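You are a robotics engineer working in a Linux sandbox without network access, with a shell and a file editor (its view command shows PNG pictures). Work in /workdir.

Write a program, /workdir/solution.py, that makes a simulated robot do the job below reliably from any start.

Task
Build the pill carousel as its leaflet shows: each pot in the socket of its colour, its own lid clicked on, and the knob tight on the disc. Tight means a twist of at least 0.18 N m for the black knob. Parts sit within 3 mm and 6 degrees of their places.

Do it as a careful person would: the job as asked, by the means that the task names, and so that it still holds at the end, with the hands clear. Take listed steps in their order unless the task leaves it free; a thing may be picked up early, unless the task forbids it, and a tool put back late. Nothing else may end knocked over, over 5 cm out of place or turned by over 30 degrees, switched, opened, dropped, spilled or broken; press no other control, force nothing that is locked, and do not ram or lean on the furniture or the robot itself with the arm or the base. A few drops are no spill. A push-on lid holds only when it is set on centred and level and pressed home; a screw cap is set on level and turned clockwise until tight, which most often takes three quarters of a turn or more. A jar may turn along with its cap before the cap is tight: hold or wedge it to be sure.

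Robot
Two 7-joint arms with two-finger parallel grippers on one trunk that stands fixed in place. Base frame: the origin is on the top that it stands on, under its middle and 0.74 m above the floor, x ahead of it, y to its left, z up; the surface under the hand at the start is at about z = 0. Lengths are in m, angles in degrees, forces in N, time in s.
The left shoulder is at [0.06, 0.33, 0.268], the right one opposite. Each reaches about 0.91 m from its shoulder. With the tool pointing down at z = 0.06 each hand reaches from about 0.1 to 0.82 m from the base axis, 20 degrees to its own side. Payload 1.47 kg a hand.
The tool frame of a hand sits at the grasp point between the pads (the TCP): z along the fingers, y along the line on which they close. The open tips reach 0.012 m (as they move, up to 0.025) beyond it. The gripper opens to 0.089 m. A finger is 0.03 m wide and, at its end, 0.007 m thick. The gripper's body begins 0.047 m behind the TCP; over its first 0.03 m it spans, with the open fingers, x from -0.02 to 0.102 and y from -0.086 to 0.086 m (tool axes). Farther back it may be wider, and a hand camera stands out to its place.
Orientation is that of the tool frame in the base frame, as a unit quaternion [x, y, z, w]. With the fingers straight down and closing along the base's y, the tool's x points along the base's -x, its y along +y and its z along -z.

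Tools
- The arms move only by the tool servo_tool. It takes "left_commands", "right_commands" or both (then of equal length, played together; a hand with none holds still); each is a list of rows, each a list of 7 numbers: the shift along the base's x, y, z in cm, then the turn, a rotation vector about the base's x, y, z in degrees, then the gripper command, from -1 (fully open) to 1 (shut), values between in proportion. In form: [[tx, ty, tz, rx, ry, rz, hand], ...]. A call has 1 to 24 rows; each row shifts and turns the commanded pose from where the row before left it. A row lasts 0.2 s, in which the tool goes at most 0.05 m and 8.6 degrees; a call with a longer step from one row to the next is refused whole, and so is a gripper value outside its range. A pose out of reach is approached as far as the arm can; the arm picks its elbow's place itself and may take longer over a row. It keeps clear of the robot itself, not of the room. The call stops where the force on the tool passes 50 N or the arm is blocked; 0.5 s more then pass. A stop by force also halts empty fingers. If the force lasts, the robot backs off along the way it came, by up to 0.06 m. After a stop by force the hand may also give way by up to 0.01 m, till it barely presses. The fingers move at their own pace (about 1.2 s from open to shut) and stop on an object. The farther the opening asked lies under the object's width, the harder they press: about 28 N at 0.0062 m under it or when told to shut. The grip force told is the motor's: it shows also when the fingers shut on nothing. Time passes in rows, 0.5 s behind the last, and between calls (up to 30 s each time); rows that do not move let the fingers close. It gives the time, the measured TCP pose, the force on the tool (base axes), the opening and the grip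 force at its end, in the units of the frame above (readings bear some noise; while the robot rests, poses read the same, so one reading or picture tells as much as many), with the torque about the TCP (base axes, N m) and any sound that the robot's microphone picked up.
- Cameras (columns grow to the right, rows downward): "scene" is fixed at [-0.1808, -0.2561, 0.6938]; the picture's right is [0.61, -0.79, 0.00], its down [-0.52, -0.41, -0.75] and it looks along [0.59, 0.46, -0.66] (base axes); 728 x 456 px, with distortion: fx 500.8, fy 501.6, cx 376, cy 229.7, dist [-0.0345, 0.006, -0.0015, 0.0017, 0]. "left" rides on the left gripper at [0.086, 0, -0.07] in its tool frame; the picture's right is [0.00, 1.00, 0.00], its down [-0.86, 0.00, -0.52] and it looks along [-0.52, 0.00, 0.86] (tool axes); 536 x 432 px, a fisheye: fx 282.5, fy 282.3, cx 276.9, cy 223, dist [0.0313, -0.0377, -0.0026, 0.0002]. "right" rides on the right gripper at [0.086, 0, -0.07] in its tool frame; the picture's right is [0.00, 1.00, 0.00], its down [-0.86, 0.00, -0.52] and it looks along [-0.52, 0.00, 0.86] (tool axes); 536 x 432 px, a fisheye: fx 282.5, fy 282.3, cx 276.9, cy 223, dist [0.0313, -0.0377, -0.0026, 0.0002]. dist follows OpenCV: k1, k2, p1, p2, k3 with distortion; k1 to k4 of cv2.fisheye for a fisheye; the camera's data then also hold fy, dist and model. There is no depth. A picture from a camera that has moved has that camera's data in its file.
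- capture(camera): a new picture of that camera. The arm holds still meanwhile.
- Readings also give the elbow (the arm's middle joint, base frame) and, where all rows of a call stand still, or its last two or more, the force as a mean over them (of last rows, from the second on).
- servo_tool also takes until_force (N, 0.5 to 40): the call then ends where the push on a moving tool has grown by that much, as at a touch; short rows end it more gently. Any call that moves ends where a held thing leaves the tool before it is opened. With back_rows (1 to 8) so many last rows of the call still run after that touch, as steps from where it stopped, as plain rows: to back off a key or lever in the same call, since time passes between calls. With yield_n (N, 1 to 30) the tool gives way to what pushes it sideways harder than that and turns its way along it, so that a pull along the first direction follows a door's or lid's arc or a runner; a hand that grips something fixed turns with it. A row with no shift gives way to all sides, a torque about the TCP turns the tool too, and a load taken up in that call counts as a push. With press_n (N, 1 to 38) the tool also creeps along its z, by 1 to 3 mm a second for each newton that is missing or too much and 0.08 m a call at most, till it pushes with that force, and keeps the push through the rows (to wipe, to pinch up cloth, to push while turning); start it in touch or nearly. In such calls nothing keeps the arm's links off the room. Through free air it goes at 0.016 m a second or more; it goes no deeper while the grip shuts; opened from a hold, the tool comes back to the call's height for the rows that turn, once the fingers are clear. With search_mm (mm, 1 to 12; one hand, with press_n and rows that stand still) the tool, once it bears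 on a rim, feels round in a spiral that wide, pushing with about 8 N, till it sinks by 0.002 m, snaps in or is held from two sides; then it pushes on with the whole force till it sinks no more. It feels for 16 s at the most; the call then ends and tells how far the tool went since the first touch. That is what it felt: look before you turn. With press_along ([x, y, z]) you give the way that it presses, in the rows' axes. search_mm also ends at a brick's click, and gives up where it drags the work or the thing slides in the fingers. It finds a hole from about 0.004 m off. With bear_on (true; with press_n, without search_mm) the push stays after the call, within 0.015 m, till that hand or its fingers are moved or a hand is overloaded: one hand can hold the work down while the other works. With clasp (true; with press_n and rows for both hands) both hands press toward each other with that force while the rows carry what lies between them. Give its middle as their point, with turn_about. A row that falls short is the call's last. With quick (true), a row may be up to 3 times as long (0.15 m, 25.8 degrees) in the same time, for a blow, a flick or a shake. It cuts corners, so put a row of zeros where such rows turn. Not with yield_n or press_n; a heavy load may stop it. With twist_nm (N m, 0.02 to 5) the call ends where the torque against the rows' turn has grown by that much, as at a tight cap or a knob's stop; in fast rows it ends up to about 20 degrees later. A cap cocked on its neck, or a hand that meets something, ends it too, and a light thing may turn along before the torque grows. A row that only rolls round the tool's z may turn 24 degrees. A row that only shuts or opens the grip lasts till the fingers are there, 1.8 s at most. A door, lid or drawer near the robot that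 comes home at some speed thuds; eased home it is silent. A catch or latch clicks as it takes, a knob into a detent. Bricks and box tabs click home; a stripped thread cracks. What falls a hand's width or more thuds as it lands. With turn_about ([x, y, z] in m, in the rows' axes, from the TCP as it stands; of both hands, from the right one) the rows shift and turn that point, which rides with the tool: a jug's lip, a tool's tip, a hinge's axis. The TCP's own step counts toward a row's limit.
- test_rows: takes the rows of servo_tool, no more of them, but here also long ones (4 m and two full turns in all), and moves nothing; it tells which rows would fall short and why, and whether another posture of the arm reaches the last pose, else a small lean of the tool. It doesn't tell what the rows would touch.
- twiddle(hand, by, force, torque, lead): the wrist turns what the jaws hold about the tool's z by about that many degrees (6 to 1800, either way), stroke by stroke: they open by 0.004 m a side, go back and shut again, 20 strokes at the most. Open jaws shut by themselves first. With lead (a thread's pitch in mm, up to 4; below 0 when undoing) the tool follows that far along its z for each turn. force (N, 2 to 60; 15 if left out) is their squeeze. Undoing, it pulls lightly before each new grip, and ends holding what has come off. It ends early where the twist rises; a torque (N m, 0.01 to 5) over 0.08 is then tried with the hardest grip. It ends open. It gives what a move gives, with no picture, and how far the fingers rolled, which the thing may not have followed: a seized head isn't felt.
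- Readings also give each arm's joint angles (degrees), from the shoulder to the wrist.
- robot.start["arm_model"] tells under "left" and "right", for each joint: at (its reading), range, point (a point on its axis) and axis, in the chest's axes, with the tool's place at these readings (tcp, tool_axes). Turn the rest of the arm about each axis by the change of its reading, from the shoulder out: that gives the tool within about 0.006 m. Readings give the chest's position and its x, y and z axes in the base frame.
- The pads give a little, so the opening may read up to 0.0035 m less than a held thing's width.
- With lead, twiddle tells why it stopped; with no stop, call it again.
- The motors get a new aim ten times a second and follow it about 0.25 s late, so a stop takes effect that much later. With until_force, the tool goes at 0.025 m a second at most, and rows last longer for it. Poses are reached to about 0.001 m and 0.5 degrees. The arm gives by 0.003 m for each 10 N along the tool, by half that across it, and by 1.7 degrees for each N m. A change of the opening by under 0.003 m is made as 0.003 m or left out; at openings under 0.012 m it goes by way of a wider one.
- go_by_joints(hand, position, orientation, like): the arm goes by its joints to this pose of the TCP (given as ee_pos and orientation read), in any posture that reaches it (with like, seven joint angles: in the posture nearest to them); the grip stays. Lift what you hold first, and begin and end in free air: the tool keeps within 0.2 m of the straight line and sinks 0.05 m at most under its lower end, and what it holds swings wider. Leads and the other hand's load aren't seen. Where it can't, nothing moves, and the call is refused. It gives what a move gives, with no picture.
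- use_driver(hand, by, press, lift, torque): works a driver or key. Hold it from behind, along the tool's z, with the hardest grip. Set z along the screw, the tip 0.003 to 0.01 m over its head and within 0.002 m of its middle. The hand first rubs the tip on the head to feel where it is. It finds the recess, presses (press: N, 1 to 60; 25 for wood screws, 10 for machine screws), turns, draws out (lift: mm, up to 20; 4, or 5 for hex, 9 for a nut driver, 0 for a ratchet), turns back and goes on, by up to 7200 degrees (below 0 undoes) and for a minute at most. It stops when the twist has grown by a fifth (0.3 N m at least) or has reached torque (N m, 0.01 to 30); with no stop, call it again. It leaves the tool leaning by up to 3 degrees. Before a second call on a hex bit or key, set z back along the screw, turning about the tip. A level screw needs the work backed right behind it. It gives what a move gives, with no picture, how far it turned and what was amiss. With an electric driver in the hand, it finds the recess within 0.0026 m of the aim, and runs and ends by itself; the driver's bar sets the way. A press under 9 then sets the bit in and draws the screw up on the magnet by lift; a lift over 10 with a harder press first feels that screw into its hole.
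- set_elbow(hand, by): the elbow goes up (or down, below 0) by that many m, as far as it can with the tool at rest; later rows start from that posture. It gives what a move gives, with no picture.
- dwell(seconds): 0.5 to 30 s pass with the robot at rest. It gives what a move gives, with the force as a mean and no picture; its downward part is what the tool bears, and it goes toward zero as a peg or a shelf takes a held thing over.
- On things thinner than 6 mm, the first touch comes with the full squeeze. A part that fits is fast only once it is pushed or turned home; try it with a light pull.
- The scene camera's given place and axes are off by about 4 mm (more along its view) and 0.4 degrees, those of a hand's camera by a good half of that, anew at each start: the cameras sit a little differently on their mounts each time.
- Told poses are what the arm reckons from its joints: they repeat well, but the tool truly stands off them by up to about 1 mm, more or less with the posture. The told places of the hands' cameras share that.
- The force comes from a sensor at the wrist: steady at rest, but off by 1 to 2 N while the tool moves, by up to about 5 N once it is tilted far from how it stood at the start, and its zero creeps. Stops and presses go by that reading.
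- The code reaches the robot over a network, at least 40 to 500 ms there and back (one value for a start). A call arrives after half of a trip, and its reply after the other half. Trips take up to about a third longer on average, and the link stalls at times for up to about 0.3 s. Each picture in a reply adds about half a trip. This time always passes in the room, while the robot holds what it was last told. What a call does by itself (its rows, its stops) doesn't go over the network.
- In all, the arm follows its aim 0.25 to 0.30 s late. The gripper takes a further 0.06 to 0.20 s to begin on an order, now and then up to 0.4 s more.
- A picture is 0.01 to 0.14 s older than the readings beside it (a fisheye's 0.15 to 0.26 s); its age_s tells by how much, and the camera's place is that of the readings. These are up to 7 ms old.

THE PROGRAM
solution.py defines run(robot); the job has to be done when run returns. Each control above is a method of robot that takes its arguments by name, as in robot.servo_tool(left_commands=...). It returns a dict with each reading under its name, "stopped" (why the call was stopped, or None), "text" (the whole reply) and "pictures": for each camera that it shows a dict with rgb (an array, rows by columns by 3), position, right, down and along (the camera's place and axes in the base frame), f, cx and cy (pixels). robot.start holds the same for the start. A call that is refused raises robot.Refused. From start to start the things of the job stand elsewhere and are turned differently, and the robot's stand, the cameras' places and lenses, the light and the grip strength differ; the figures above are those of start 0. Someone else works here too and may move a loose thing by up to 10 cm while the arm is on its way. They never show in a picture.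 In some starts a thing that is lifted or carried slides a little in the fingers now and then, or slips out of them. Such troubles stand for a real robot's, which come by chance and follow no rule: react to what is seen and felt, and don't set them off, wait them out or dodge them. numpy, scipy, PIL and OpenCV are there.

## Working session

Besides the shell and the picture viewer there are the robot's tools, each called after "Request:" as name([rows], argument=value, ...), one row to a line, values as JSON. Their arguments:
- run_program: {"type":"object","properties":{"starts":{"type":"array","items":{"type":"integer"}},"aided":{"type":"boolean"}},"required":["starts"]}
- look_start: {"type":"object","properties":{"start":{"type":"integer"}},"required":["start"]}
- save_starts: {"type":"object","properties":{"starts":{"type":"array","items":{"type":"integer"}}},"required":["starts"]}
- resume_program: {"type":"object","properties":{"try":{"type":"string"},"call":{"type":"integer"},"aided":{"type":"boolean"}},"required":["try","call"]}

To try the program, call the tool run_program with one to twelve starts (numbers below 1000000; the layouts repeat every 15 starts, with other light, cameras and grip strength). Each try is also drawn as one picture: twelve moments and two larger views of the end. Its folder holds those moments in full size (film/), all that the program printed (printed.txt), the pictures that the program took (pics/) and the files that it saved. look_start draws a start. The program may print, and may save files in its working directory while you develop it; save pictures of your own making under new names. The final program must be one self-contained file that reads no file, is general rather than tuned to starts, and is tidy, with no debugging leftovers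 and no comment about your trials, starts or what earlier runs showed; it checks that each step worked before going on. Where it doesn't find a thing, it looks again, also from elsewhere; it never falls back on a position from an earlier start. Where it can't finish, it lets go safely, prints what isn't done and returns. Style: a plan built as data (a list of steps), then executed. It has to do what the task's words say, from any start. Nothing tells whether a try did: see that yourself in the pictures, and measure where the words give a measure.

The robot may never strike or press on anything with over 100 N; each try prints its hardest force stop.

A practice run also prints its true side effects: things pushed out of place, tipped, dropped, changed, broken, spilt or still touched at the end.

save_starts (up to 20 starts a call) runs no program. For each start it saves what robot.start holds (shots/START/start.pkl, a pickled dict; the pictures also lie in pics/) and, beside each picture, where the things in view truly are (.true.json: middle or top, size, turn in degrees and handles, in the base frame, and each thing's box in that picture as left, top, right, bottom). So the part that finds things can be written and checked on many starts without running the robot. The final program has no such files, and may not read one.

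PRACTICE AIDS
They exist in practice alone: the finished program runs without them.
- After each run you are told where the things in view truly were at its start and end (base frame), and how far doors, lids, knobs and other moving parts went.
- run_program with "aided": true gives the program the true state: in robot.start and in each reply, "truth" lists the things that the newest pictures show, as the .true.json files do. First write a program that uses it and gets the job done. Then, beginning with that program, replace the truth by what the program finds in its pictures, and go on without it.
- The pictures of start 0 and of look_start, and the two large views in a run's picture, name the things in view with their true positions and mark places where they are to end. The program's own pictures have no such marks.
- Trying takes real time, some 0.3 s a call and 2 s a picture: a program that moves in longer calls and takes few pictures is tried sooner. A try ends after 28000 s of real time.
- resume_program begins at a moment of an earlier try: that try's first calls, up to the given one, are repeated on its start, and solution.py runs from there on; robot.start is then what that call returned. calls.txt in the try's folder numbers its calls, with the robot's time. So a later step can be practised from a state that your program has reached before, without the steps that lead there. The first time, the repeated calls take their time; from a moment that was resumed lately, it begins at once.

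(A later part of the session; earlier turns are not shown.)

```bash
    ends_up = [body.posed(body.middle, lean_to(sign * body.axes[:, 2])) for sign in (1, -1)]
    guess = max(ends_up, key=lambda way: likelihood(views, way, known))
    change, share = fit(views, lambda c: [guess.moved(c)], [0.002] * 3 + [0.1] * 3, known, (4, 3, 2))
    return guess.moved(change), share


def likelihood(views, part, known):
    """How much speaks for a part's lying this way round and not the other."""
    if part.kind == "disc":
        return -part.tilt
    mouth = part.mouth
    centre = mouth.points().mean(0)
    facing = max(unit(view.place - centre) @ unit(centre - part.middle) for view in views)
    _, share = fit(views, lambda c: [mouth.moved(c)], [0.001] * 3 + [0.03] * 3, [part, *known], (3, 2))
    return (share - 0.55) * max(facing, 0.0)


def find_base(views):'''))

edit('30_room.py',
('''        under = ground(points)
        rise = np.where(under > 0.0, under + 0.011 - points[..., 2], -1.0).max(-1)
        need = ways[..., 2] + rise
''','''        need = ways[..., 2] + (ground(points) + 0.011 - points[..., 2]).max(-1)
'''),
('min(known - 0.004, 0.012), min(other - 0.012, 0.018))','min(known - 0.004, 0.012), min(other - 0.008, 0.016))'),
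('(15.0 * ways[..., 2] + 2.0 * (ground(ways) > 0.0))','(15.0 * ways[..., 2] + 5.0 * (ground(ways) > 0.0))'),
('''        self.table = None  # outline of the ground on which the parts were found
''','''        self.table = None  # outline of the ground on which the parts were first found
'''))

between('40_arm.py','    def call(self','    def feel(','''    def call(self, tool, **arguments):
        reply = getattr(self.robot, tool)(**arguments)
        self.readings.update(reply)
        self.sounds += [line for line in reply["text"].splitlines() if line.startswith("heard")]
        return reply

    def servo(self, poses, **options):
        """Runs through poses; tells whether the call ended early in a way that is no trouble."""
        for first in range(0, len(poses), 24):
            batch, empty = poses[first:first + 24], not self.gripping
            reply = self.call("servo_tool", **{f"{self.name}_commands": self.rows(batch)},
                              **options)
            self.aim = batch[-1][:3].copy(), attitude(batch[-1])
            why = "out of reach" if "out of reach" in reply["text"] else reply["stopped"]
            if why:
                if "asked" in why or "search_mm" in options or (empty and "left the tool" in why):
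                    return True
                self.trim()
                raise Trouble(why)
        return False

    def follow(self, path, step=0.04):
        """Moves through free air and comes to rest at the path's end."""
        goal = path[-1]
        for _ in range(3):
            self.servo([*self.paced(path, step), goal])
            place, turn = self.measured()
            if (length(place - goal[:3]) < 0.0025
                    and (turn * attitude(goal).inv()).magnitude() < np.radians(1.2)):
                return
            self.aim, path, step = (place, turn), [goal], 0.01
            if length(self.read("contact_force")) > 10.0:
                break
        raise Trouble(f"the {self.name} arm did not arrive")

''')
edit('40_arm.py',
('picture = self.robot.capture(camera=self.name)["pictures"][self.name]','picture = self.call("capture", camera=self.name)["pictures"][self.name]'),
('''    @property
    def height(self):
        return self.read("ee_pos")[2]

''',''),
('''    @property
    def pose(self):''','''    @property
    def height(self):
        return self.read("ee_pos")[2]

    @property
    def gripping(self):
        return self.read("finger_force") > 8.0

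    @property
    def pose(self):'''),
('def feel(self, start, goal, force=5.0, step=0.005):','def feel(self, start, goal, force=4.0, step=0.003):'),
('''        place, turn = self.aim
        grip = float(np.clip(1.0 - 2.0 * opening / OPEN, -1.0, 1.0))
        reply = self.call("servo_tool", **{f"{self.name}_commands": [[0.0] * 6 + [grip]]})
        self.aim = self.measured() if reply["stopped"] else (place, turn)
        return self.read("gripper_width")
''','''        row = [0.0] * 6 + [grip_command(opening)]
        if self.call("servo_tool", **{f"{self.name}_commands": [row]})["stopped"]:
            self.trim()

    def holds(self, width):
        return self.gripping and abs(self.read("gripper_width") - width) < 0.004

    def shut_on(self, width):
        """Shuts the fingers; tells whether they meet a thing that wide."""
        self.grip(width - 0.008)
        return self.holds(width)
'''),
('''        place, turn = self.aim
        grip = float(np.clip(1.0 - 2.0 * self.opening / OPEN, -1.0, 1.0))
        rows = []
''','''        (place, turn), grip, rows = self.aim, grip_command(self.opening), []
'''),
('''class Arm:''','''def grip_command(opening):
    return float(np.clip(1.0 - 2.0 * opening / OPEN, -1.0, 1.0))


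class Arm:'''),
('''            try:
                self.call("set_elbow", hand=self.name, by=0.3)
                self.trim()
            except self.robot.Refused:
                pass
''','''            with contextlib.suppress(self.robot.Refused):
                self.call("set_elbow", hand=self.name, by=0.3)
                self.trim()
'''))
edit('10_head.py',('import itertools\n','import contextlib\nimport itertools\n'))
E
cat > ../src/50_skills.py <<'E'


# ---------------------------------------------------------------- getting about and looking

# Poses from which the table is looked over, as swing, radius, z, wrist and pitch.
FIRST_LOOKS = [(88, 0.30, 0.27, 90, 15), (58, 0.32, 0.27, 90, 15), (28, 0.32, 0.27, 90, 15),
               (-2, 0.32, 0.27, 90, 15), (-32, 0.34, 0.27, 90, 15), (-62, 0.36, 0.27, 90, 15),
               (-60, 0.42, 0.27, 20, 15), (-50, 0.38, 0.27, -50, 10)]
SECOND_LOOKS = [(-65, 0.33, 0.25, -60, 20), (-35, 0.34, 0.28, 0, 22), (0, 0.3, 0.25, -40, 5),
                (35, 0.34, 0.28, 0, 22), (70, 0.28, 0.25, -30, 10), (120, 0.26, 0.25, 30, 10)]
PARKED = {"left": (85, 0.38, 0.29), "right": (-15, 0.29, 0.33)}


class Scout:
    """Takes a hand about the work space, one arm at a time, and finds things with its camera."""

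    def __init__(self, robot):
        readings = dict(robot.start)
        self.left, self.right = Arm(robot, "left", readings), Arm(robot, "right", readings)
        self.arm = self.right
        self.room = Room()
        self.hold = None
        self.tried = []  # poses from which the present piece of work has been tried
        self.gauged = []  # places round which the heights of other things have been measured

    def use(self, arm):
        """Gives the work space to this arm."""
        if arm is not self.arm:
            self.park()
            self.arm = arm

    def park(self):
        wrist = np.clip(self.arm.to_polar(self.arm.pose)[3], -140.0, 140.0)
        self.travel(self.arm.polar(*PARKED[self.arm.name], wrist))

    def lift(self, by):
        self.arm.follow([backed(self.arm.pose, by)], 0.02)

    def travel(self, goal):
        self.go(self.room.route(self.arm, goal, self.hold))

    def go(self, route):
        """Follows a route; where it leads close by other things, slowly and feeling for them."""
        arm = self.arm
        poses = arm.paced(route, 0.01)
        tight = np.flatnonzero(self.room.gaps(poses, arm.opening, self.hold)[1] < 0.003)
        if len(tight):
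            arm.follow([arm.pose, *poses[:tight[0]]])
            if arm.servo(arm.paced(poses[tight[0]:tight[-1] + 1], 0.003, 2.0), until_force=7.0):
                arm.trim()
                reached = length(poses[:, :3] - arm.pose[:3]).argmin()
                arm.follow([poses[max(reached - 3, 0)]], 0.01)
                raise Trouble("something is in the hand's way")
            route = poses[tight[-1]:]
        arm.follow(route)

    def rank(self, arm, options, opening, beside=None, costs=0.0, wanted_wrist=None):
        """Orders ways of doing a piece of work, each a list of poses, by ease and by room."""
        options, tried = np.array(options), np.reshape(self.tried, (-1, 5))
        known, other = (gap.min(1) for gap in self.room.gaps(options, opening, beside=beside))
        wanted_wrist = arm.to_polar(arm.pose)[3] if wanted_wrist is None else wanted_wrist
        ranked = []
        for poses, gap, leeway, cost in zip(options, known, other, np.zeros(len(options)) + costs):
            _, radius, _, wrist, pitch = arm.to_polar(poses[-1])
            folded = min(arm.radius_at(backed(pose, 0.27)) for pose in poses)
            if gap > 0.001 and folded > 0.175 and radius < FAR + 0.003 * abs(pitch):
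                cost += (6.0 * max(1.0 - gap / 0.018, 0.0) ** 2
                         + 14.0 * max(1.0 - leeway / 0.022, 0.0) ** 2
                         + 130.0 * max(NEAR + 0.02 - folded, 0.0)
                         + 3.0 * (abs(tried - poses[-1]) < [0.02, 0.02, 0.02, 20, 10]).all(1).sum()
                         + abs(pitch) / 30.0
                         + abs(wrist - wanted_wrist) / 150.0 + (wrist / 250.0) ** 2)
                ranked.append((cost, poses))
        return sorted(ranked, key=lambda option: option[0])

    def approach(self, ranked):
        """Goes to the first pose of the best way that the arm can follow; gives its last."""
        self.arm.raise_elbow()
        for _, poses in ranked[:30]:
            route = self.room.route(self.arm, poses[0], self.hold)
            if self.arm.reaches([*route, *poses[1:]]):
                self.tried.append(poses[-1])
                self.go(route)
                return poses[-1]
        return None

    def tour(self, looks):
        self.use(self.left)
        for look in looks:
            self.travel(self.arm.polar(*look))
            yield self.arm.look()

    def look_at(self, place, height, wrists=WRISTS[4:-4], short_of=0.02):
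        """A picture of a place and its surroundings from above."""
        self.use(self.left)
        arm, options = self.arm, []
        for wrist in wrists:
            spot = place[:2] - short_of * compass(arm.swing_at(place) + wrist)
            for nearer, z in itertools.product((0.0, 0.06), (height, height + 0.05)):
                radius = np.clip(arm.radius_at(spot) - nearer, NEAR + 0.03, FAR - 0.1)
                options.append([arm.polar(arm.swing_at(spot), radius, z, wrist, 100 * (z - 0.14))])
        costs = np.resize([0.0, 1.0, 1.5, 2.5], len(options))
        if self.approach(self.rank(arm, options, arm.opening, costs=costs)) is None:
            raise Trouble("there is no pose to look from")
        return arm.look()

    def look_round(self, place):
        """Close pictures of a place from three sides."""
        side = np.copysign(100.0, self.left.to_polar(self.left.pose)[3])
        return [self.look_at(place, 0.14, WRISTS[abs(WRISTS - wrist) < 22])
                for wrist in (side, 0.0, -side)]

    def gauge(self, place):
        """Measures how high the other things round a place are; tells whether that was new."""
        if any(length(place - other) < 0.06 for other in self.gauged):
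            return False
        self.gauged.append(place)
        self.left.opening = OPEN
        views = [self.look_at(place, 0.27, WRISTS[8:-8], 0.08)]
        pose = self.arm.pose
        for turn in (180.0, 90.0):
            self.arm.follow([shifted(pose, np.r_[0.033 * compass(pose[3] + turn), 0.0])])
            views.append(self.arm.look())
        self.room.chart(views[:1], skyline(views))
        return True

    def survey(self):
        """Finds the base and the parts, and with the base the true seat of the camera."""
        room = self.room
        views = list(self.tour(FIRST_LOOKS))
        if not room.identify(views):
            views += self.tour(SECOND_LOOKS)
            room.identify(views)
        if room.base is None:
            raise Trouble("the base is nowhere to be seen")
        room.chart(views)
        self.gauge(room.base.foot)
        close = self.look_round(room.base.foot)
        base = find_base(close) or room.base
        change, share = fit(close, lambda c: base.moved(c).features(),
                            [0.005, 0.005, 0.0, 0.05] + [0.0025] * 3 + [0.005] * 3,
                            [base.post], (9, 6, 4, 2.5, 2), np.zeros(6))
        room.set_base(base.moved(change))
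        if share < 0.8:
            raise Trouble("the pictures of the base do not agree")
        self.left.mount = change[4:]

    def search(self, part, near):
        """Finds a part that is not where or how it was thought to be: round a place, then
        all over the table."""
        room, studied = self.room, []
        part.foot, self.left.opening = None, OPEN
        room.fitted = [other for other in room.fitted if other is not part]
        for view in itertools.chain([self.look_at(near, 0.22)],
                                    self.tour(SECOND_LOOKS + FIRST_LOOKS)):
            for place in [*room.traces(part, view), np.r_[near[:2], 0.02]]:
                if all(length(place[:2] - other[:2]) > 0.025 for other in studied):
                    studied.append(place)
                    if self.study(part, place):
                        return
        raise Trouble(f"the {part} is nowhere to be seen")

    def study(self, part, place):
        """Looks closely for a part at a place, however it lies; tells whether it is there."""
        room, views = self.room, self.look_round(place)
        if length(place - room.base.foot) < PLATE_RADIUS + 0.03:
            self.measure_base(views)
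        seen, share = posture(views, part, place, room.things())
        if share < 0.65 or room.distances(seen.middle[None])[1] < -0.008:
            return False
        part.foot, part.lean = seen.foot, seen.lean
        if abs(seen.axes[2, 2]) > 0.993 and seen.middle[2] < part.shape.height / 2 + 0.002:
            part.lean = lean_to(np.sign(seen.axes[2, 2]) * UP)
            part.foot = np.r_[seen.middle[:2], part.shape.height * (seen.tilt > 90.0)]
        if room.in_place(seen):
            room.fit(part)
        return True

    def measure(self, part, view):
        """By how much a part stands off where it was thought to; None if it is not there."""
        others = [other for other in self.room.things() if other is not part]
        others += [self.hold.at(self.arm.measured())] if self.hold else []
        change, share = fit([view], lambda c: [part.moved(c)], [0.005, 0.005, 0.0007, 0, 0, 0],
                            others, (12, 7, 4, 2.5, 2))
        return change[:3] * [1, 1, 0] if share > 0.6 else None

    def measure_base(self, views):
        """Corrects the base's place by its outlines; tells whether it was found."""
        room = self.room
        before, held = room.base, [self.hold.at(self.arm.measured())] if self.hold else []
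        for afresh in (False, True):
            base = (find_base(views) or before) if afresh else before
            room.set_base(base)
            change, share = fit(views, lambda c: base.moved(c).features(),
                                [0.004, 0.004, 0.001, 0.04],
                                [base.post, *room.fitted, *room.loose(), *held], (9, 5, 3, 2))
            if share > 0.65:
                room.set_base(base.moved(change))
                return True
        room.set_base(before)
        return False

    def look_at_base(self):
        for height, wrists in ((0.15, WRISTS[4:-4]), (0.24, WRISTS[4:9]), (0.24, WRISTS[-9:-4])):
            if self.measure_base([self.look_at(self.room.base.foot, height, wrists)]):
                return
        raise Trouble("the base is not to be seen")

    def measure_hold(self, view):
        """Corrects how the held part lies in the fingers by its outline."""
        tool, fits = self.arm.measured(), []
        axes = np.kron(np.eye(2), tool[1].as_matrix())
        for slide, tip in itertools.product((0.0, 0.005, 0.01), (0.0, -0.25, 0.25)):
            guess = self.hold.at(tool).moved(axes @ [0.0, 0.0, slide, 0.0, tip, 0.0])
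            change, share = fit([view], lambda c: [guess.moved(axes @ c)],
                                [0.003, 0.002, 0.002, 0.0, 0.06, 0.0], (), (10, 6, 3, 2, 2))
            fits.append((share, guess.moved(axes @ change)))
            if share > 0.8:
                break
        share, seen = max(fits, key=lambda pair: pair[0])
        if share < 0.55 or not self.arm.holds(self.hold.width):
            raise Trouble(f"the {seen} is not to be seen in the fingers")
        if seen.tilt < 3.0:
            level = replace(seen, lean=np.zeros(3))
            change, _ = fit([view], lambda c: [level.moved(c)], [0.002] * 3 + [0] * 3, (), (3, 2))
            seen = level.moved(change)
        back = tool[1].inv()
        self.hold = Hold(self.hold.part, back.apply(seen.foot - tool[0]), back.apply(seen.axes[:, 2]))


# ---------------------------------------------------------------- taking and leaving things

class Handler(Scout):
    """Picks parts up, however they lie, and sets them down."""

    def grips(self, part, later_wrist):
        """The ways to grip a loose part, as arm, opening and ranked poses; the best first."""
        shape, choices = part.shape, []
        openings = [shape.grip_width + 0.022, shape.grip_width + 0.01]
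        openings += [shape.height + 0.014] * part.lying
        for arm, opening in itertools.product((self.left, self.right), openings):
            least = 7.0 * (arm is self.right) + 4.0 * (opening != openings[0])
            if any(ranked[0][0] < least + 2.0 for _, _, ranked in choices):
                continue
            options, costs = [], []
            for pose in grasp_poses(part, arm.swing_at(part.foot), opening != openings[0]):
                hold = Hold.taking(part, pose)
                if hold.width < opening - 0.007:
                    options.append([backed(pose, by) for by in (0.055, 0.025, 0.0)])
                    costs.append(least + 100.0 * abs(hold.foot[0]) if hold.square
                                 else least + 3.0 + hold.awkwardness(PITCHES).min())
            ranked = self.rank(arm, options, opening, part.middle, costs, later_wrist)
            choices += [(arm, opening, ranked)] * bool(ranked)
        return sorted(choices, key=lambda choice: choice[2][0][0])

    def reach_for(self, part, later_wrist):
        """Brings an open hand over a loose part; gives the pose in which to grip it."""
        swing = self.left.swing_at(part.foot)
        above = np.array([np.r_[part.middle + 0.02 * UP, swing + wrist, 0.0] for wrist in WRISTS])
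        if np.mean(self.room.gaps(above, OPEN)[1] < 0.015) > 0.7:
            self.gauge(part.middle)
        for arm, opening, ranked in self.grips(part, later_wrist):
            self.use(arm)
            arm.opening = opening
            pose = self.approach(ranked)
            if pose is not None:
                return pose
        raise Trouble(f"no hand gets at the {part}")

    def pick(self, part, later_wrist):
        """Takes a loose part up."""
        if part.foot is None:
            self.search(part, self.room.base.foot)
        for _ in range(3):
            pose = self.reach_for(part, later_wrist)
            shift = self.measure(part, self.arm.look())
            if shift is not None:
                part.foot = part.foot + shift
                if self.grasp(part, shifted(pose, shift)):
                    part.foot = None
                    return self.lift(0.042)
            self.search(part, part.middle)
        raise Trouble(f"the {part} could not be gripped")

    def grasp(self, part, pose):
        """Goes down round a part and shuts the fingers; tells whether they hold it."""
        arm, hold, opening = self.arm, Hold.taking(part, pose), self.arm.opening
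        start = backed(pose, length(arm.pose[:3] - pose[:3]))
        if not arm.feel(backed(start, -0.005), pose, 6.0, 0.004):
            if arm.shut_on(hold.width):
                self.hold = hold
                return True
            arm.grip(opening)
        arm.follow([start], 0.02)
        return False

    def release(self, rise):
        width, self.hold = self.hold.width, None
        self.arm.grip(width + 0.01)
        self.lift(rise)

    def lower(self, goal, above):
        """Feels the held part down to a pose; gives how far above that it came to rest."""
        arm = self.arm
        arm.follow([shifted(goal, (arm.pose[2] - goal[2]) * UP)] * 2
                   + [shifted(goal, (above + 0.003) * UP)], 0.02)
        arm.feel(shifted(goal, above * UP), shifted(goal, -0.005 * UP))
        if not arm.holds(self.hold.width):
            raise Trouble(f"the {self.hold.part} has left the fingers")
        return arm.height - goal[2]

    def set_down(self):
        """Puts the held part on a free spot in easy reach: upright if the wrist can turn it
        that far, else on its side."""
        arm, hold, part = self.arm, self.hold, self.hold.part
        pitches = sorted({min(PITCHES[abs(PITCHES) <= most], key=hold.awkwardness)
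                          for most in (20.0, 45.0, 60.0)})
        costs = np.tile(hold.awkwardness(np.array(pitches)), len(WRISTS))
        for spot in self.room.free_spots(part, arm.pose, arm):
            goals = [hold.landing(spot, arm.swing_at(spot) + wrist, pitch)
                     for wrist in WRISTS for pitch in pitches]
            options = [[shifted(goal, 0.05 * UP), backed(goal, 0.055), goal] for goal in goals]
            goal = self.approach(self.rank(arm, options, hold.width + 0.01, costs=costs))
            if goal is None:
                continue
            if self.lower(goal, 0.042) < 0.01:
                part.foot, part.lean = spot, np.zeros(3)
                self.release(0.055)
                if hold.tilt(goal[4]) > 10.0:
                    self.search(part, spot)
                return
            arm.follow([shifted(goal, 0.06 * UP)], 0.02)
        raise Trouble(f"there is no place to set the {part} down")

    def take(self, part, later_wrist):
        """Gets a part into the left hand, upright between fingers that point straight down."""
        for _ in range(5):
            self.pick(part, later_wrist)
            if self.arm is self.left and self.hold.square:
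                return
            self.set_down()
        raise Trouble(f"the {part} could not be taken from above")

    def recover(self):
        """After trouble: gets the hand clear and empty, and finds what has fallen from it."""
        arm, hold = self.arm, self.hold
        arm.trim()
        push = np.array(arm.read("contact_force"))
        if length(push) > 10.0:
            arm.follow([shifted(arm.pose, 0.015 * unit(push))], 0.01)
        if not (hold and arm.shut_on(hold.width)):
            self.hold = None
            arm.grip(min(max(arm.read("gripper_width"), hold.width if hold else 0.0) + 0.008, OPEN))
        if hand_points(arm.pose, arm.opening, self.hold)[:, 2].min() < STUD_TOP:
            self.lift(0.03)
        if self.hold:
            self.set_down()
        elif hold:
            self.search(hold.part, arm.pose[:3])

    def let_go(self):
        """Puts whatever is still in the fingers down on what lies beneath it."""
        arm = self.arm
        arm.trim()
        if arm.gripping:
            arm.feel(arm.pose, shifted(arm.pose, -arm.height * UP))
            arm.grip(min(arm.read("gripper_width") + 0.01, OPEN))
            self.hold = None
            self.lift(0.05)


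# ---------------------------------------------------------------- building

# How far the hand stands off a part's place so that the camera sees both it and the part.
STAND_OFF = {"pot": 0.003, "lid": 0.027, "disc": 0.1, "knob": 0.085}
PRESSING_GAP = 0.015  # between fingertips that press or feel


class Builder(Handler):
    """What the robot can do to the kit.  Each skill checks its result or raises Trouble."""

    def __init__(self, robot):
        super().__init__(robot)
        self.base_shift, self.base_turn = np.zeros(3), 0.0  # how far the robot has moved it

    def move_base(self, shift, turn):
        """Takes the base by its post and shifts and turns it, just off the table."""
        arm, room = self.left, self.room
        arm.opening = 0.034
        self.look_at_base()
        before, post = room.base, room.base.post
        grips = [grasp_pose(post, arm.swing_at(post.foot) + wrist - turn / 2, 0.0)
                 for wrist in WRISTS if abs(wrist) + abs(turn) / 2 <= 135.0]
        options = [[backed(pose, 0.06), *(pose + np.r_[shift, turn, 0.0] * share
                                          for share in (0.0, 0.5, 1.0, 0.0))] for pose in grips]
        pose = self.approach(self.rank(arm, options, 0.022, post.foot, wanted_wrist=-turn / 2))
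        if pose is None or not self.grasp(post, pose):
            raise Trouble("the base could not be taken by its post")
        self.hold, goal = None, pose + np.r_[shift, turn, 0.0]
        try:
            arm.follow([shifted(pose, 0.004 * UP)] * 2 + [shifted(goal, 0.004 * UP)] * 2 + [goal],
                       0.01)
        finally:
            arm.grip(0.034)
            self.lift(0.06)
            room.set_base(before.moved(np.r_[shift, np.radians(turn)]))
            self.look_at_base()
            self.base_shift += room.base.foot - before.foot
            self.base_turn += wrap(room.base.turn - before.turn)

    def bring_in_reach(self, part):
        """Where the base stands close to the left shoulder, eases it out a little and turns
        a part's place away from the shoulder."""
        arm, room = self.left, self.room
        for _ in range(4):
            if arm.radius_at(room.place(part)) >= NEAR - 0.005:
                return
            middle, swing = room.base.foot, arm.swing_at(room.base.foot)
            shifts = [np.r_[size * compass(swing + angle), 0.0] - self.base_shift
                      for size in (0.015, 0.03, 0.044) for angle in range(-60, 61, 15)]
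            shifts = [shift for shift in shifts if room.base_room(middle + shift) > 0.008]
            shift = max([np.zeros(3), *shifts], key=lambda s: min(arm.radius_at(middle + s), 0.275)
                        - 0.1 * length(s))
            turn = 0.0
            if arm.radius_at(room.place(part) + shift) < NEAR and length(shift) < 0.01:
                waiting = [room.base.direction(other.colour) for other in room.parts.values()
                           if other.kind == part.kind and other not in room.fitted
                           and other.colour in HUES and arm.radius_at(room.place(other)) < NEAR]
                if not waiting:
                    return
                turn = min(np.arange(-175.0, 176.0, 5.0), key=lambda t: abs(t) + 10.0 * max(
                    abs(wrap(np.array(waiting) + t - swing)).max() - 100.0, 0.0))
            self.move_base(shift, turn)

    def turn_base_back(self):
        for _ in range(3):
            if abs(wrap(self.base_turn)) < 8.0:
                return
            self.move_base(np.zeros(3), -wrap(self.base_turn))
        raise Trouble("the base does not turn back")

    def ways_in(self, hold):
        """Ways to bring a held part to its place, best first: poses to look, to go in, to rest."""
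        kind, place = hold.part.kind, self.room.place(hold.part)
        rise = ENTRY[kind] - place[2] + 0.021
        goals = [hold.pose(place, self.left.swing_at(place) + wrist) for wrist in WRISTS]
        options = [[shifted(goal, np.r_[-STAND_OFF[kind] * compass(goal[3]), rise]),
                    shifted(goal, rise * UP), goal] for goal in goals]
        return self.rank(self.left, options, hold.width + 0.01, place)

    def aim(self, part):
        """Carries the held part to its place and measures both; gives the pose that seats it."""
        arm, room = self.arm, self.room
        for _ in range(4):
            place = room.place(part)
            goal = self.approach(self.ways_in(self.hold))
            if goal is None:
                raise Trouble(f"the place of the {part} is out of reach")
            view = arm.look()
            self.measure_hold(view)
            if not self.hold.square:
                raise Trouble(f"the {part} has slid in the fingers")
            if not self.measure_base([view]):
                self.look_at_base()
            elif length(room.place(part) - place) < 0.008:
                pot = room.parts.get(("pot", part.colour))
                shift = self.measure(pot, view) if part.kind == "lid" else np.zeros(3)
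                if shift is not None and length(shift) < 0.003:
                    return self.hold.pose(room.place(part) + shift, goal[3])
        raise Trouble(f"the place of the {part} could not be measured")

    def clear_base(self, part):
        """Takes what has fallen on the base off it, unless that is the part to be fitted."""
        for other in self.room.loose():
            if other is not part and length((other.middle - self.room.base.foot)[:2]) < PLATE_RADIUS:
                self.pick(other, None)
                self.set_down()

    def seat(self, part):
        """Brings a part from the table to its place and lets go of it there."""
        arm, room = self.left, self.room
        if part in room.fitted:
            return
        self.clear_base(part)
        self.bring_in_reach(part)
        seated = replace(part, foot=room.place(part), lean=np.zeros(3))
        ways_in = self.ways_in(Hold.taking(seated, grasp_pose(seated, 0.0, 0.0)))
        self.take(part, arm.to_polar(ways_in[0][1][-1])[3] if ways_in else None)
        depth = ENTRY[part.kind] - REST[part.kind]
        for _ in range(3):
            goal = self.aim(part)
            high = self.lower(goal, depth + 0.003)
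            if 0.5 * min(depth, 0.008) < high < depth + 0.003:
                arm.press(8.0, search_mm=3)
                arm.trim()
                arm.feel(arm.pose, np.r_[arm.pose[:2], goal[2] - 0.005, goal[3:]])
                high = arm.height - goal[2]
            if -0.0045 < high <= 0.5 * min(depth, 0.008) and arm.holds(self.hold.width):
                room.fit(part)
                return self.release(part.shape.height - part.shape.tip_height + 0.025)
            arm.follow([np.r_[arm.pose[:2], goal[2] + depth + 0.02, goal[3:]]], 0.02)
        raise Trouble(f"the {part} does not go into its place")

    def come_over(self, part, opening, wrists=WRISTS):
        """Brings the empty hand over a fitted part; gives the pose in which to grip it."""
        self.use(self.left)
        arm, swing = self.arm, self.arm.swing_at(part.foot)
        if length(arm.pose[:2] - part.foot[:2]) > 0.012:
            self.look_at_base()
        arm.opening = opening
        poses = [grasp_pose(part, swing + wrist, 0.0) for wrist in wrists]
        options = [[backed(pose, part.shape.height + 0.012), pose] for pose in poses]
        pose = self.approach(self.rank(arm, options, opening, part.foot))
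        if pose is None:
            raise Trouble(f"the {part} is out of reach")
        return pose

    def touch_top(self, part):
        """Sets the fingertips on a fitted part; gives the height at which they meet it."""
        self.tried.clear()
        heading, reach = self.come_over(part, PRESSING_GAP)[3], finger_reach(PRESSING_GAP)
        top = np.r_[part.foot + (part.shape.height + reach) * UP, heading, 0.0]
        self.arm.grip(PRESSING_GAP)
        self.arm.feel(shifted(top, 0.008 * UP), shifted(top, -0.014 * UP))
        return self.arm.height - reach

    def fit_lid(self, lid):
        """Sets a lid on its pot and presses it, with the fingertips, till it clicks."""
        arm = self.left
        arm.sounds.clear()
        self.seat(lid)
        if abs(self.touch_top(lid) - LID_TOP) > 0.003:
            self.lift(0.04)
            self.search(lid, lid.foot)
            raise Trouble(f"the {lid} does not sit on its pot")
        for force in (22.0, 30.0, 38.0):
            arm.press(force)
            if arm.heard("snap"):
                break
        self.lift(0.025)
        if not arm.heard("snap") and not self.lifts_pot(lid):
            raise Trouble(f"the {lid} did not click")

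    def lifts_pot(self, lid):
        """Raises a lid, sees whether its pot comes along, and sets it back."""
        pose = self.come_over(lid, lid.shape.grip_width + 0.012)
        if not self.grasp(lid, pose):
            return False
        self.lift(0.011)
        pot, view = self.room.parts["pot", lid.colour], self.arm.look()
        others = [thing for thing in self.room.things() if thing not in (pot, lid)]
        _, share = fit([view], lambda c: [pot.mouth.moved(c)], [0.001] * 3 + [0] * 3,
                       [*others, self.hold.at(self.arm.measured())], (3, 2))
        self.arm.feel(self.arm.pose, shifted(pose, -0.004 * UP))
        self.release(0.03)
        return share < 0.3

    def screw_on(self, knob):
        """Starts the knob's thread under a light push, runs it down and twists it tight."""
        arm, width = self.left, knob.shape.grip_width
        pose = shifted(self.come_over(knob, width + 0.014, WRISTS[-3:]), 0.002 * UP)
        if not self.grasp(knob, pose):
            self.search(knob, knob.foot)
            raise Trouble("the knob is not on the stud")
        self.hold = None
        arm.press(5.0, [pose - [0, 0, 0, 260.0, 0]], twist_nm=TIGHT)
        arm.grip(width + 0.012)
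        arm.trim()
        arm.follow([np.r_[pose[:2], arm.height, arm.swing_at(pose) + 60.0, 0.0]])
        for _ in range(4):
            reply = arm.call("twiddle", hand=arm.name, by=1080, force=25, torque=TIGHT,
                             lead=THREAD_PITCH_MM)
            arm.trim()
            if reply["stopped"]:
                break
        twist = arm.twist(width, TIGHT)
        self.lift(0.03)
        foot = self.touch_top(knob) - knob.shape.height
        self.lift(0.04)
        if foot > KNOB_HOME + 0.0025 or twist < TIGHT:
            raise Trouble(f"the knob stands {1000 * (foot - KNOB_HOME):.0f} mm over the disc "
                          f"and took a twist of {twist:.2f} N m")

    def inspect(self, kind):
        """Looks whether the fitted parts of a kind sit in their places; finds those that do not."""
        room = self.room
        self.left.opening = OPEN
        views = self.look_round(room.base.foot)
        if not self.measure_base(views):
            self.look_at_base()
            raise Trouble("the base is not where it was")
        for part in [part for part in room.fitted if part.kind == kind]:
            change, share = fit(views, lambda c: [part.moved(c)], [0.002] * 3 + [0.04, 0.04, 0.0],
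                                [other for other in room.things() if other is not part], (4, 3, 2))
            if share < 0.6 or not room.in_place(part.moved(change)):
                self.search(part, part.foot)
                if part not in room.fitted:
                    raise Trouble(f"the {part} is not in its place")
E
python3 - <<'E'
from ed import *
edit('15_things.py',('''    def moved(self, change):
        return Base(''','''    def features(self):
        return [*self.rings(), self.plate]

    def moved(self, change):
        return Base('''))
edit('10_head.py',('THREAD_PITCH_MM = 1.25\n','THREAD_PITCH_MM = 1.25\nTIGHT = 0.25  # N m; the task asks for at least 0.18\n'))
edit('30_room.py',('''    def set_base(self, base):''','''    def in_place(self, part):
        return length(part.foot - self.place(part)) < 0.003 and part.tilt < 6.0

    def fit(self, part):
        self.fitted.append(part)
        self.set_base(self.base)

    def set_base(self, base):'''),
('''    def chart(self, views''','''    def identify(self, views):
        """Looks for the base and the upright parts in these views; tells whether all are there."""
        base = find_base(views)
        if base is None:
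            return False
        self.set_base(base)
        for part in self.parts.values():
            part.foot, part.lean = None, np.zeros(3)
            for seen, worth in sightings(views, [replace(part, foot=np.zeros(3))]):
                if worth > 0.2 and self.distances(seen.middle[None] - UP)[0] > 0.008:
                    part.foot = seen.foot
                    break
        ground = np.vstack([thing.points()[:, :2] for thing in self.things()])
        self.table = cv2.convexHull(ground.astype(np.float32))
        return len(self.loose()) == len(self.parts)

    def traces(self, part, view):
        """The likeliest places at which a view shows something of a missing part."""
        postures = [replace(part, foot=z * UP, lean=np.zeros(3)) for z in (0.0, POT_TOP)]
        postures += [part.posed(part.shape.radius * UP, np.r_[np.pi / 2 * compass(angle), 0.0])
                     for angle in (0.0, 60.0, 120.0)]
        others = self.loose() + self.fitted if part.colour not in HUES else []
        return [seen.middle for seen, _ in sightings([view], postures, self.things(), 0.3)
                if self.distances(seen.middle[None] * [1, 1, 0])[1] > -0.005
                and all(length(seen.middle - other.middle) > 0.02 for other in others)][:2]

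    def chart(self, views'''))
edit('40_arm.py',('''    def raise_elbow(self):''','''    def twist(self, width, torque):
        """Grips a thing, winds it clockwise up to a torque and lets go; gives the torque felt."""
        slack, felt = self.read("ft_torque")[2], 0.0
        for _ in range(40 * self.shut_on(width)):
            self.servo([self.pose - [0.0, 0.0, 0.0, 0.3, 0.0]])
            felt = self.read("ft_torque")[2] - slack
            if felt >= torque:
                break
        self.grip(width + 0.012)
        self.trim()
        return felt

    def raise_elbow(self):'''),
('''    def servo(self, poses''','''    def heard(self, sound):
        return any(sound in line for line in self.sounds)

    def servo(self, poses'''))
between('60_plan.py','@dataclass\nclass Step',None,'''@dataclass
class Step:
    """A piece of the job.  Steps of one stage may be taken in any order."""
    stage: int
    words: str
    skill: object
    arguments: tuple = ()
    done: bool = False
    failures: int = 0

    @property
    def part(self):
        return next((thing for thing in self.arguments if isinstance(thing, Part)), None)


def make_plan(builder):
    parts = builder.room.parts
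    pots, lids = ([parts[kind, colour] for colour in COLOURS] for kind in ("pot", "lid"))
    disc, knob = parts["disc", "grey"], parts["knob", "black"]
    return [
        Step(0, "find the base and the parts", builder.survey),
        *[Step(1, f"put the {pot} in its socket", builder.seat, (pot,)) for pot in pots],
        Step(2, "see that the pots are in place", builder.inspect, ("pot",)),
        *[Step(3, f"click the {lid} on", builder.fit_lid, (lid,)) for lid in lids],
        Step(4, "see that the lids are in place", builder.inspect, ("lid",)),
        Step(5, "turn the base as it stood", builder.turn_base_back),
        Step(6, "put the disc on the post", builder.seat, (disc,)),
        Step(7, "see that the disc is in place", builder.inspect, ("disc",)),
        Step(8, "set the knob on the stud", builder.seat, (knob,)),
        Step(9, "screw the knob tight", builder.screw_on, (knob,)),
    ]


def urgency(builder, step):
    """Orders steps: by stage, then those first whose place and part are in easy reach."""
    given_up = step.failures >= MOST_FAILURES
    if step.part is None or step.part.foot is None or builder.room.base is None:
        return step.stage, given_up, step.failures // 2, True, 0.0
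    reach = builder.left.radius_at
    return (step.stage, given_up, step.failures // 2, reach(builder.room.place(step.part)) < NEAR,
            -step.failures - min(reach(step.part.foot), NEAR + 0.05))


def attempt(words, skill, *arguments):
    """Uses a skill; tells whether it went well, and prints why not."""
    try:
        skill(*arguments)
    except Exception as trouble:  # whatever the cause, the hand has to be brought to safety
        print(f"Could not {words}: {trouble}")
        return False
    return True


def execute(builder, plan):
    """Works through the plan till all is done or a step has failed too often."""
    while not all(step.done for step in plan):
        step = min((step for step in plan if not step.done), key=lambda s: urgency(builder, s))
        if step.failures >= MOST_FAILURES:
            return
        step.done = attempt(step.words, step.skill, *step.arguments)
        if step.done:
            builder.tried.clear()
        else:
            step.failures += 1
            if not any(attempt("recover", builder.recover) for _ in range(4)):
                return
        for other in plan:
            other.done &= other.part is None or other.part in builder.room.fitted


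def run(robot):
    builder = Builder(robot)
    plan = make_plan(builder)
    execute(builder, plan)
    attempt("let go", builder.let_go)
    attempt("draw the hand back", builder.park)
    undone = [step.words for step in plan if not step.done]
    print("Not done: " + "; ".join(undone) if undone else "The carousel is built.")
''')
edit('60_plan.py',('@dataclass\nclass Step','MOST_FAILURES = 6\n\n\n@dataclass\nclass Step'))
E
```

```text
(no output)
```

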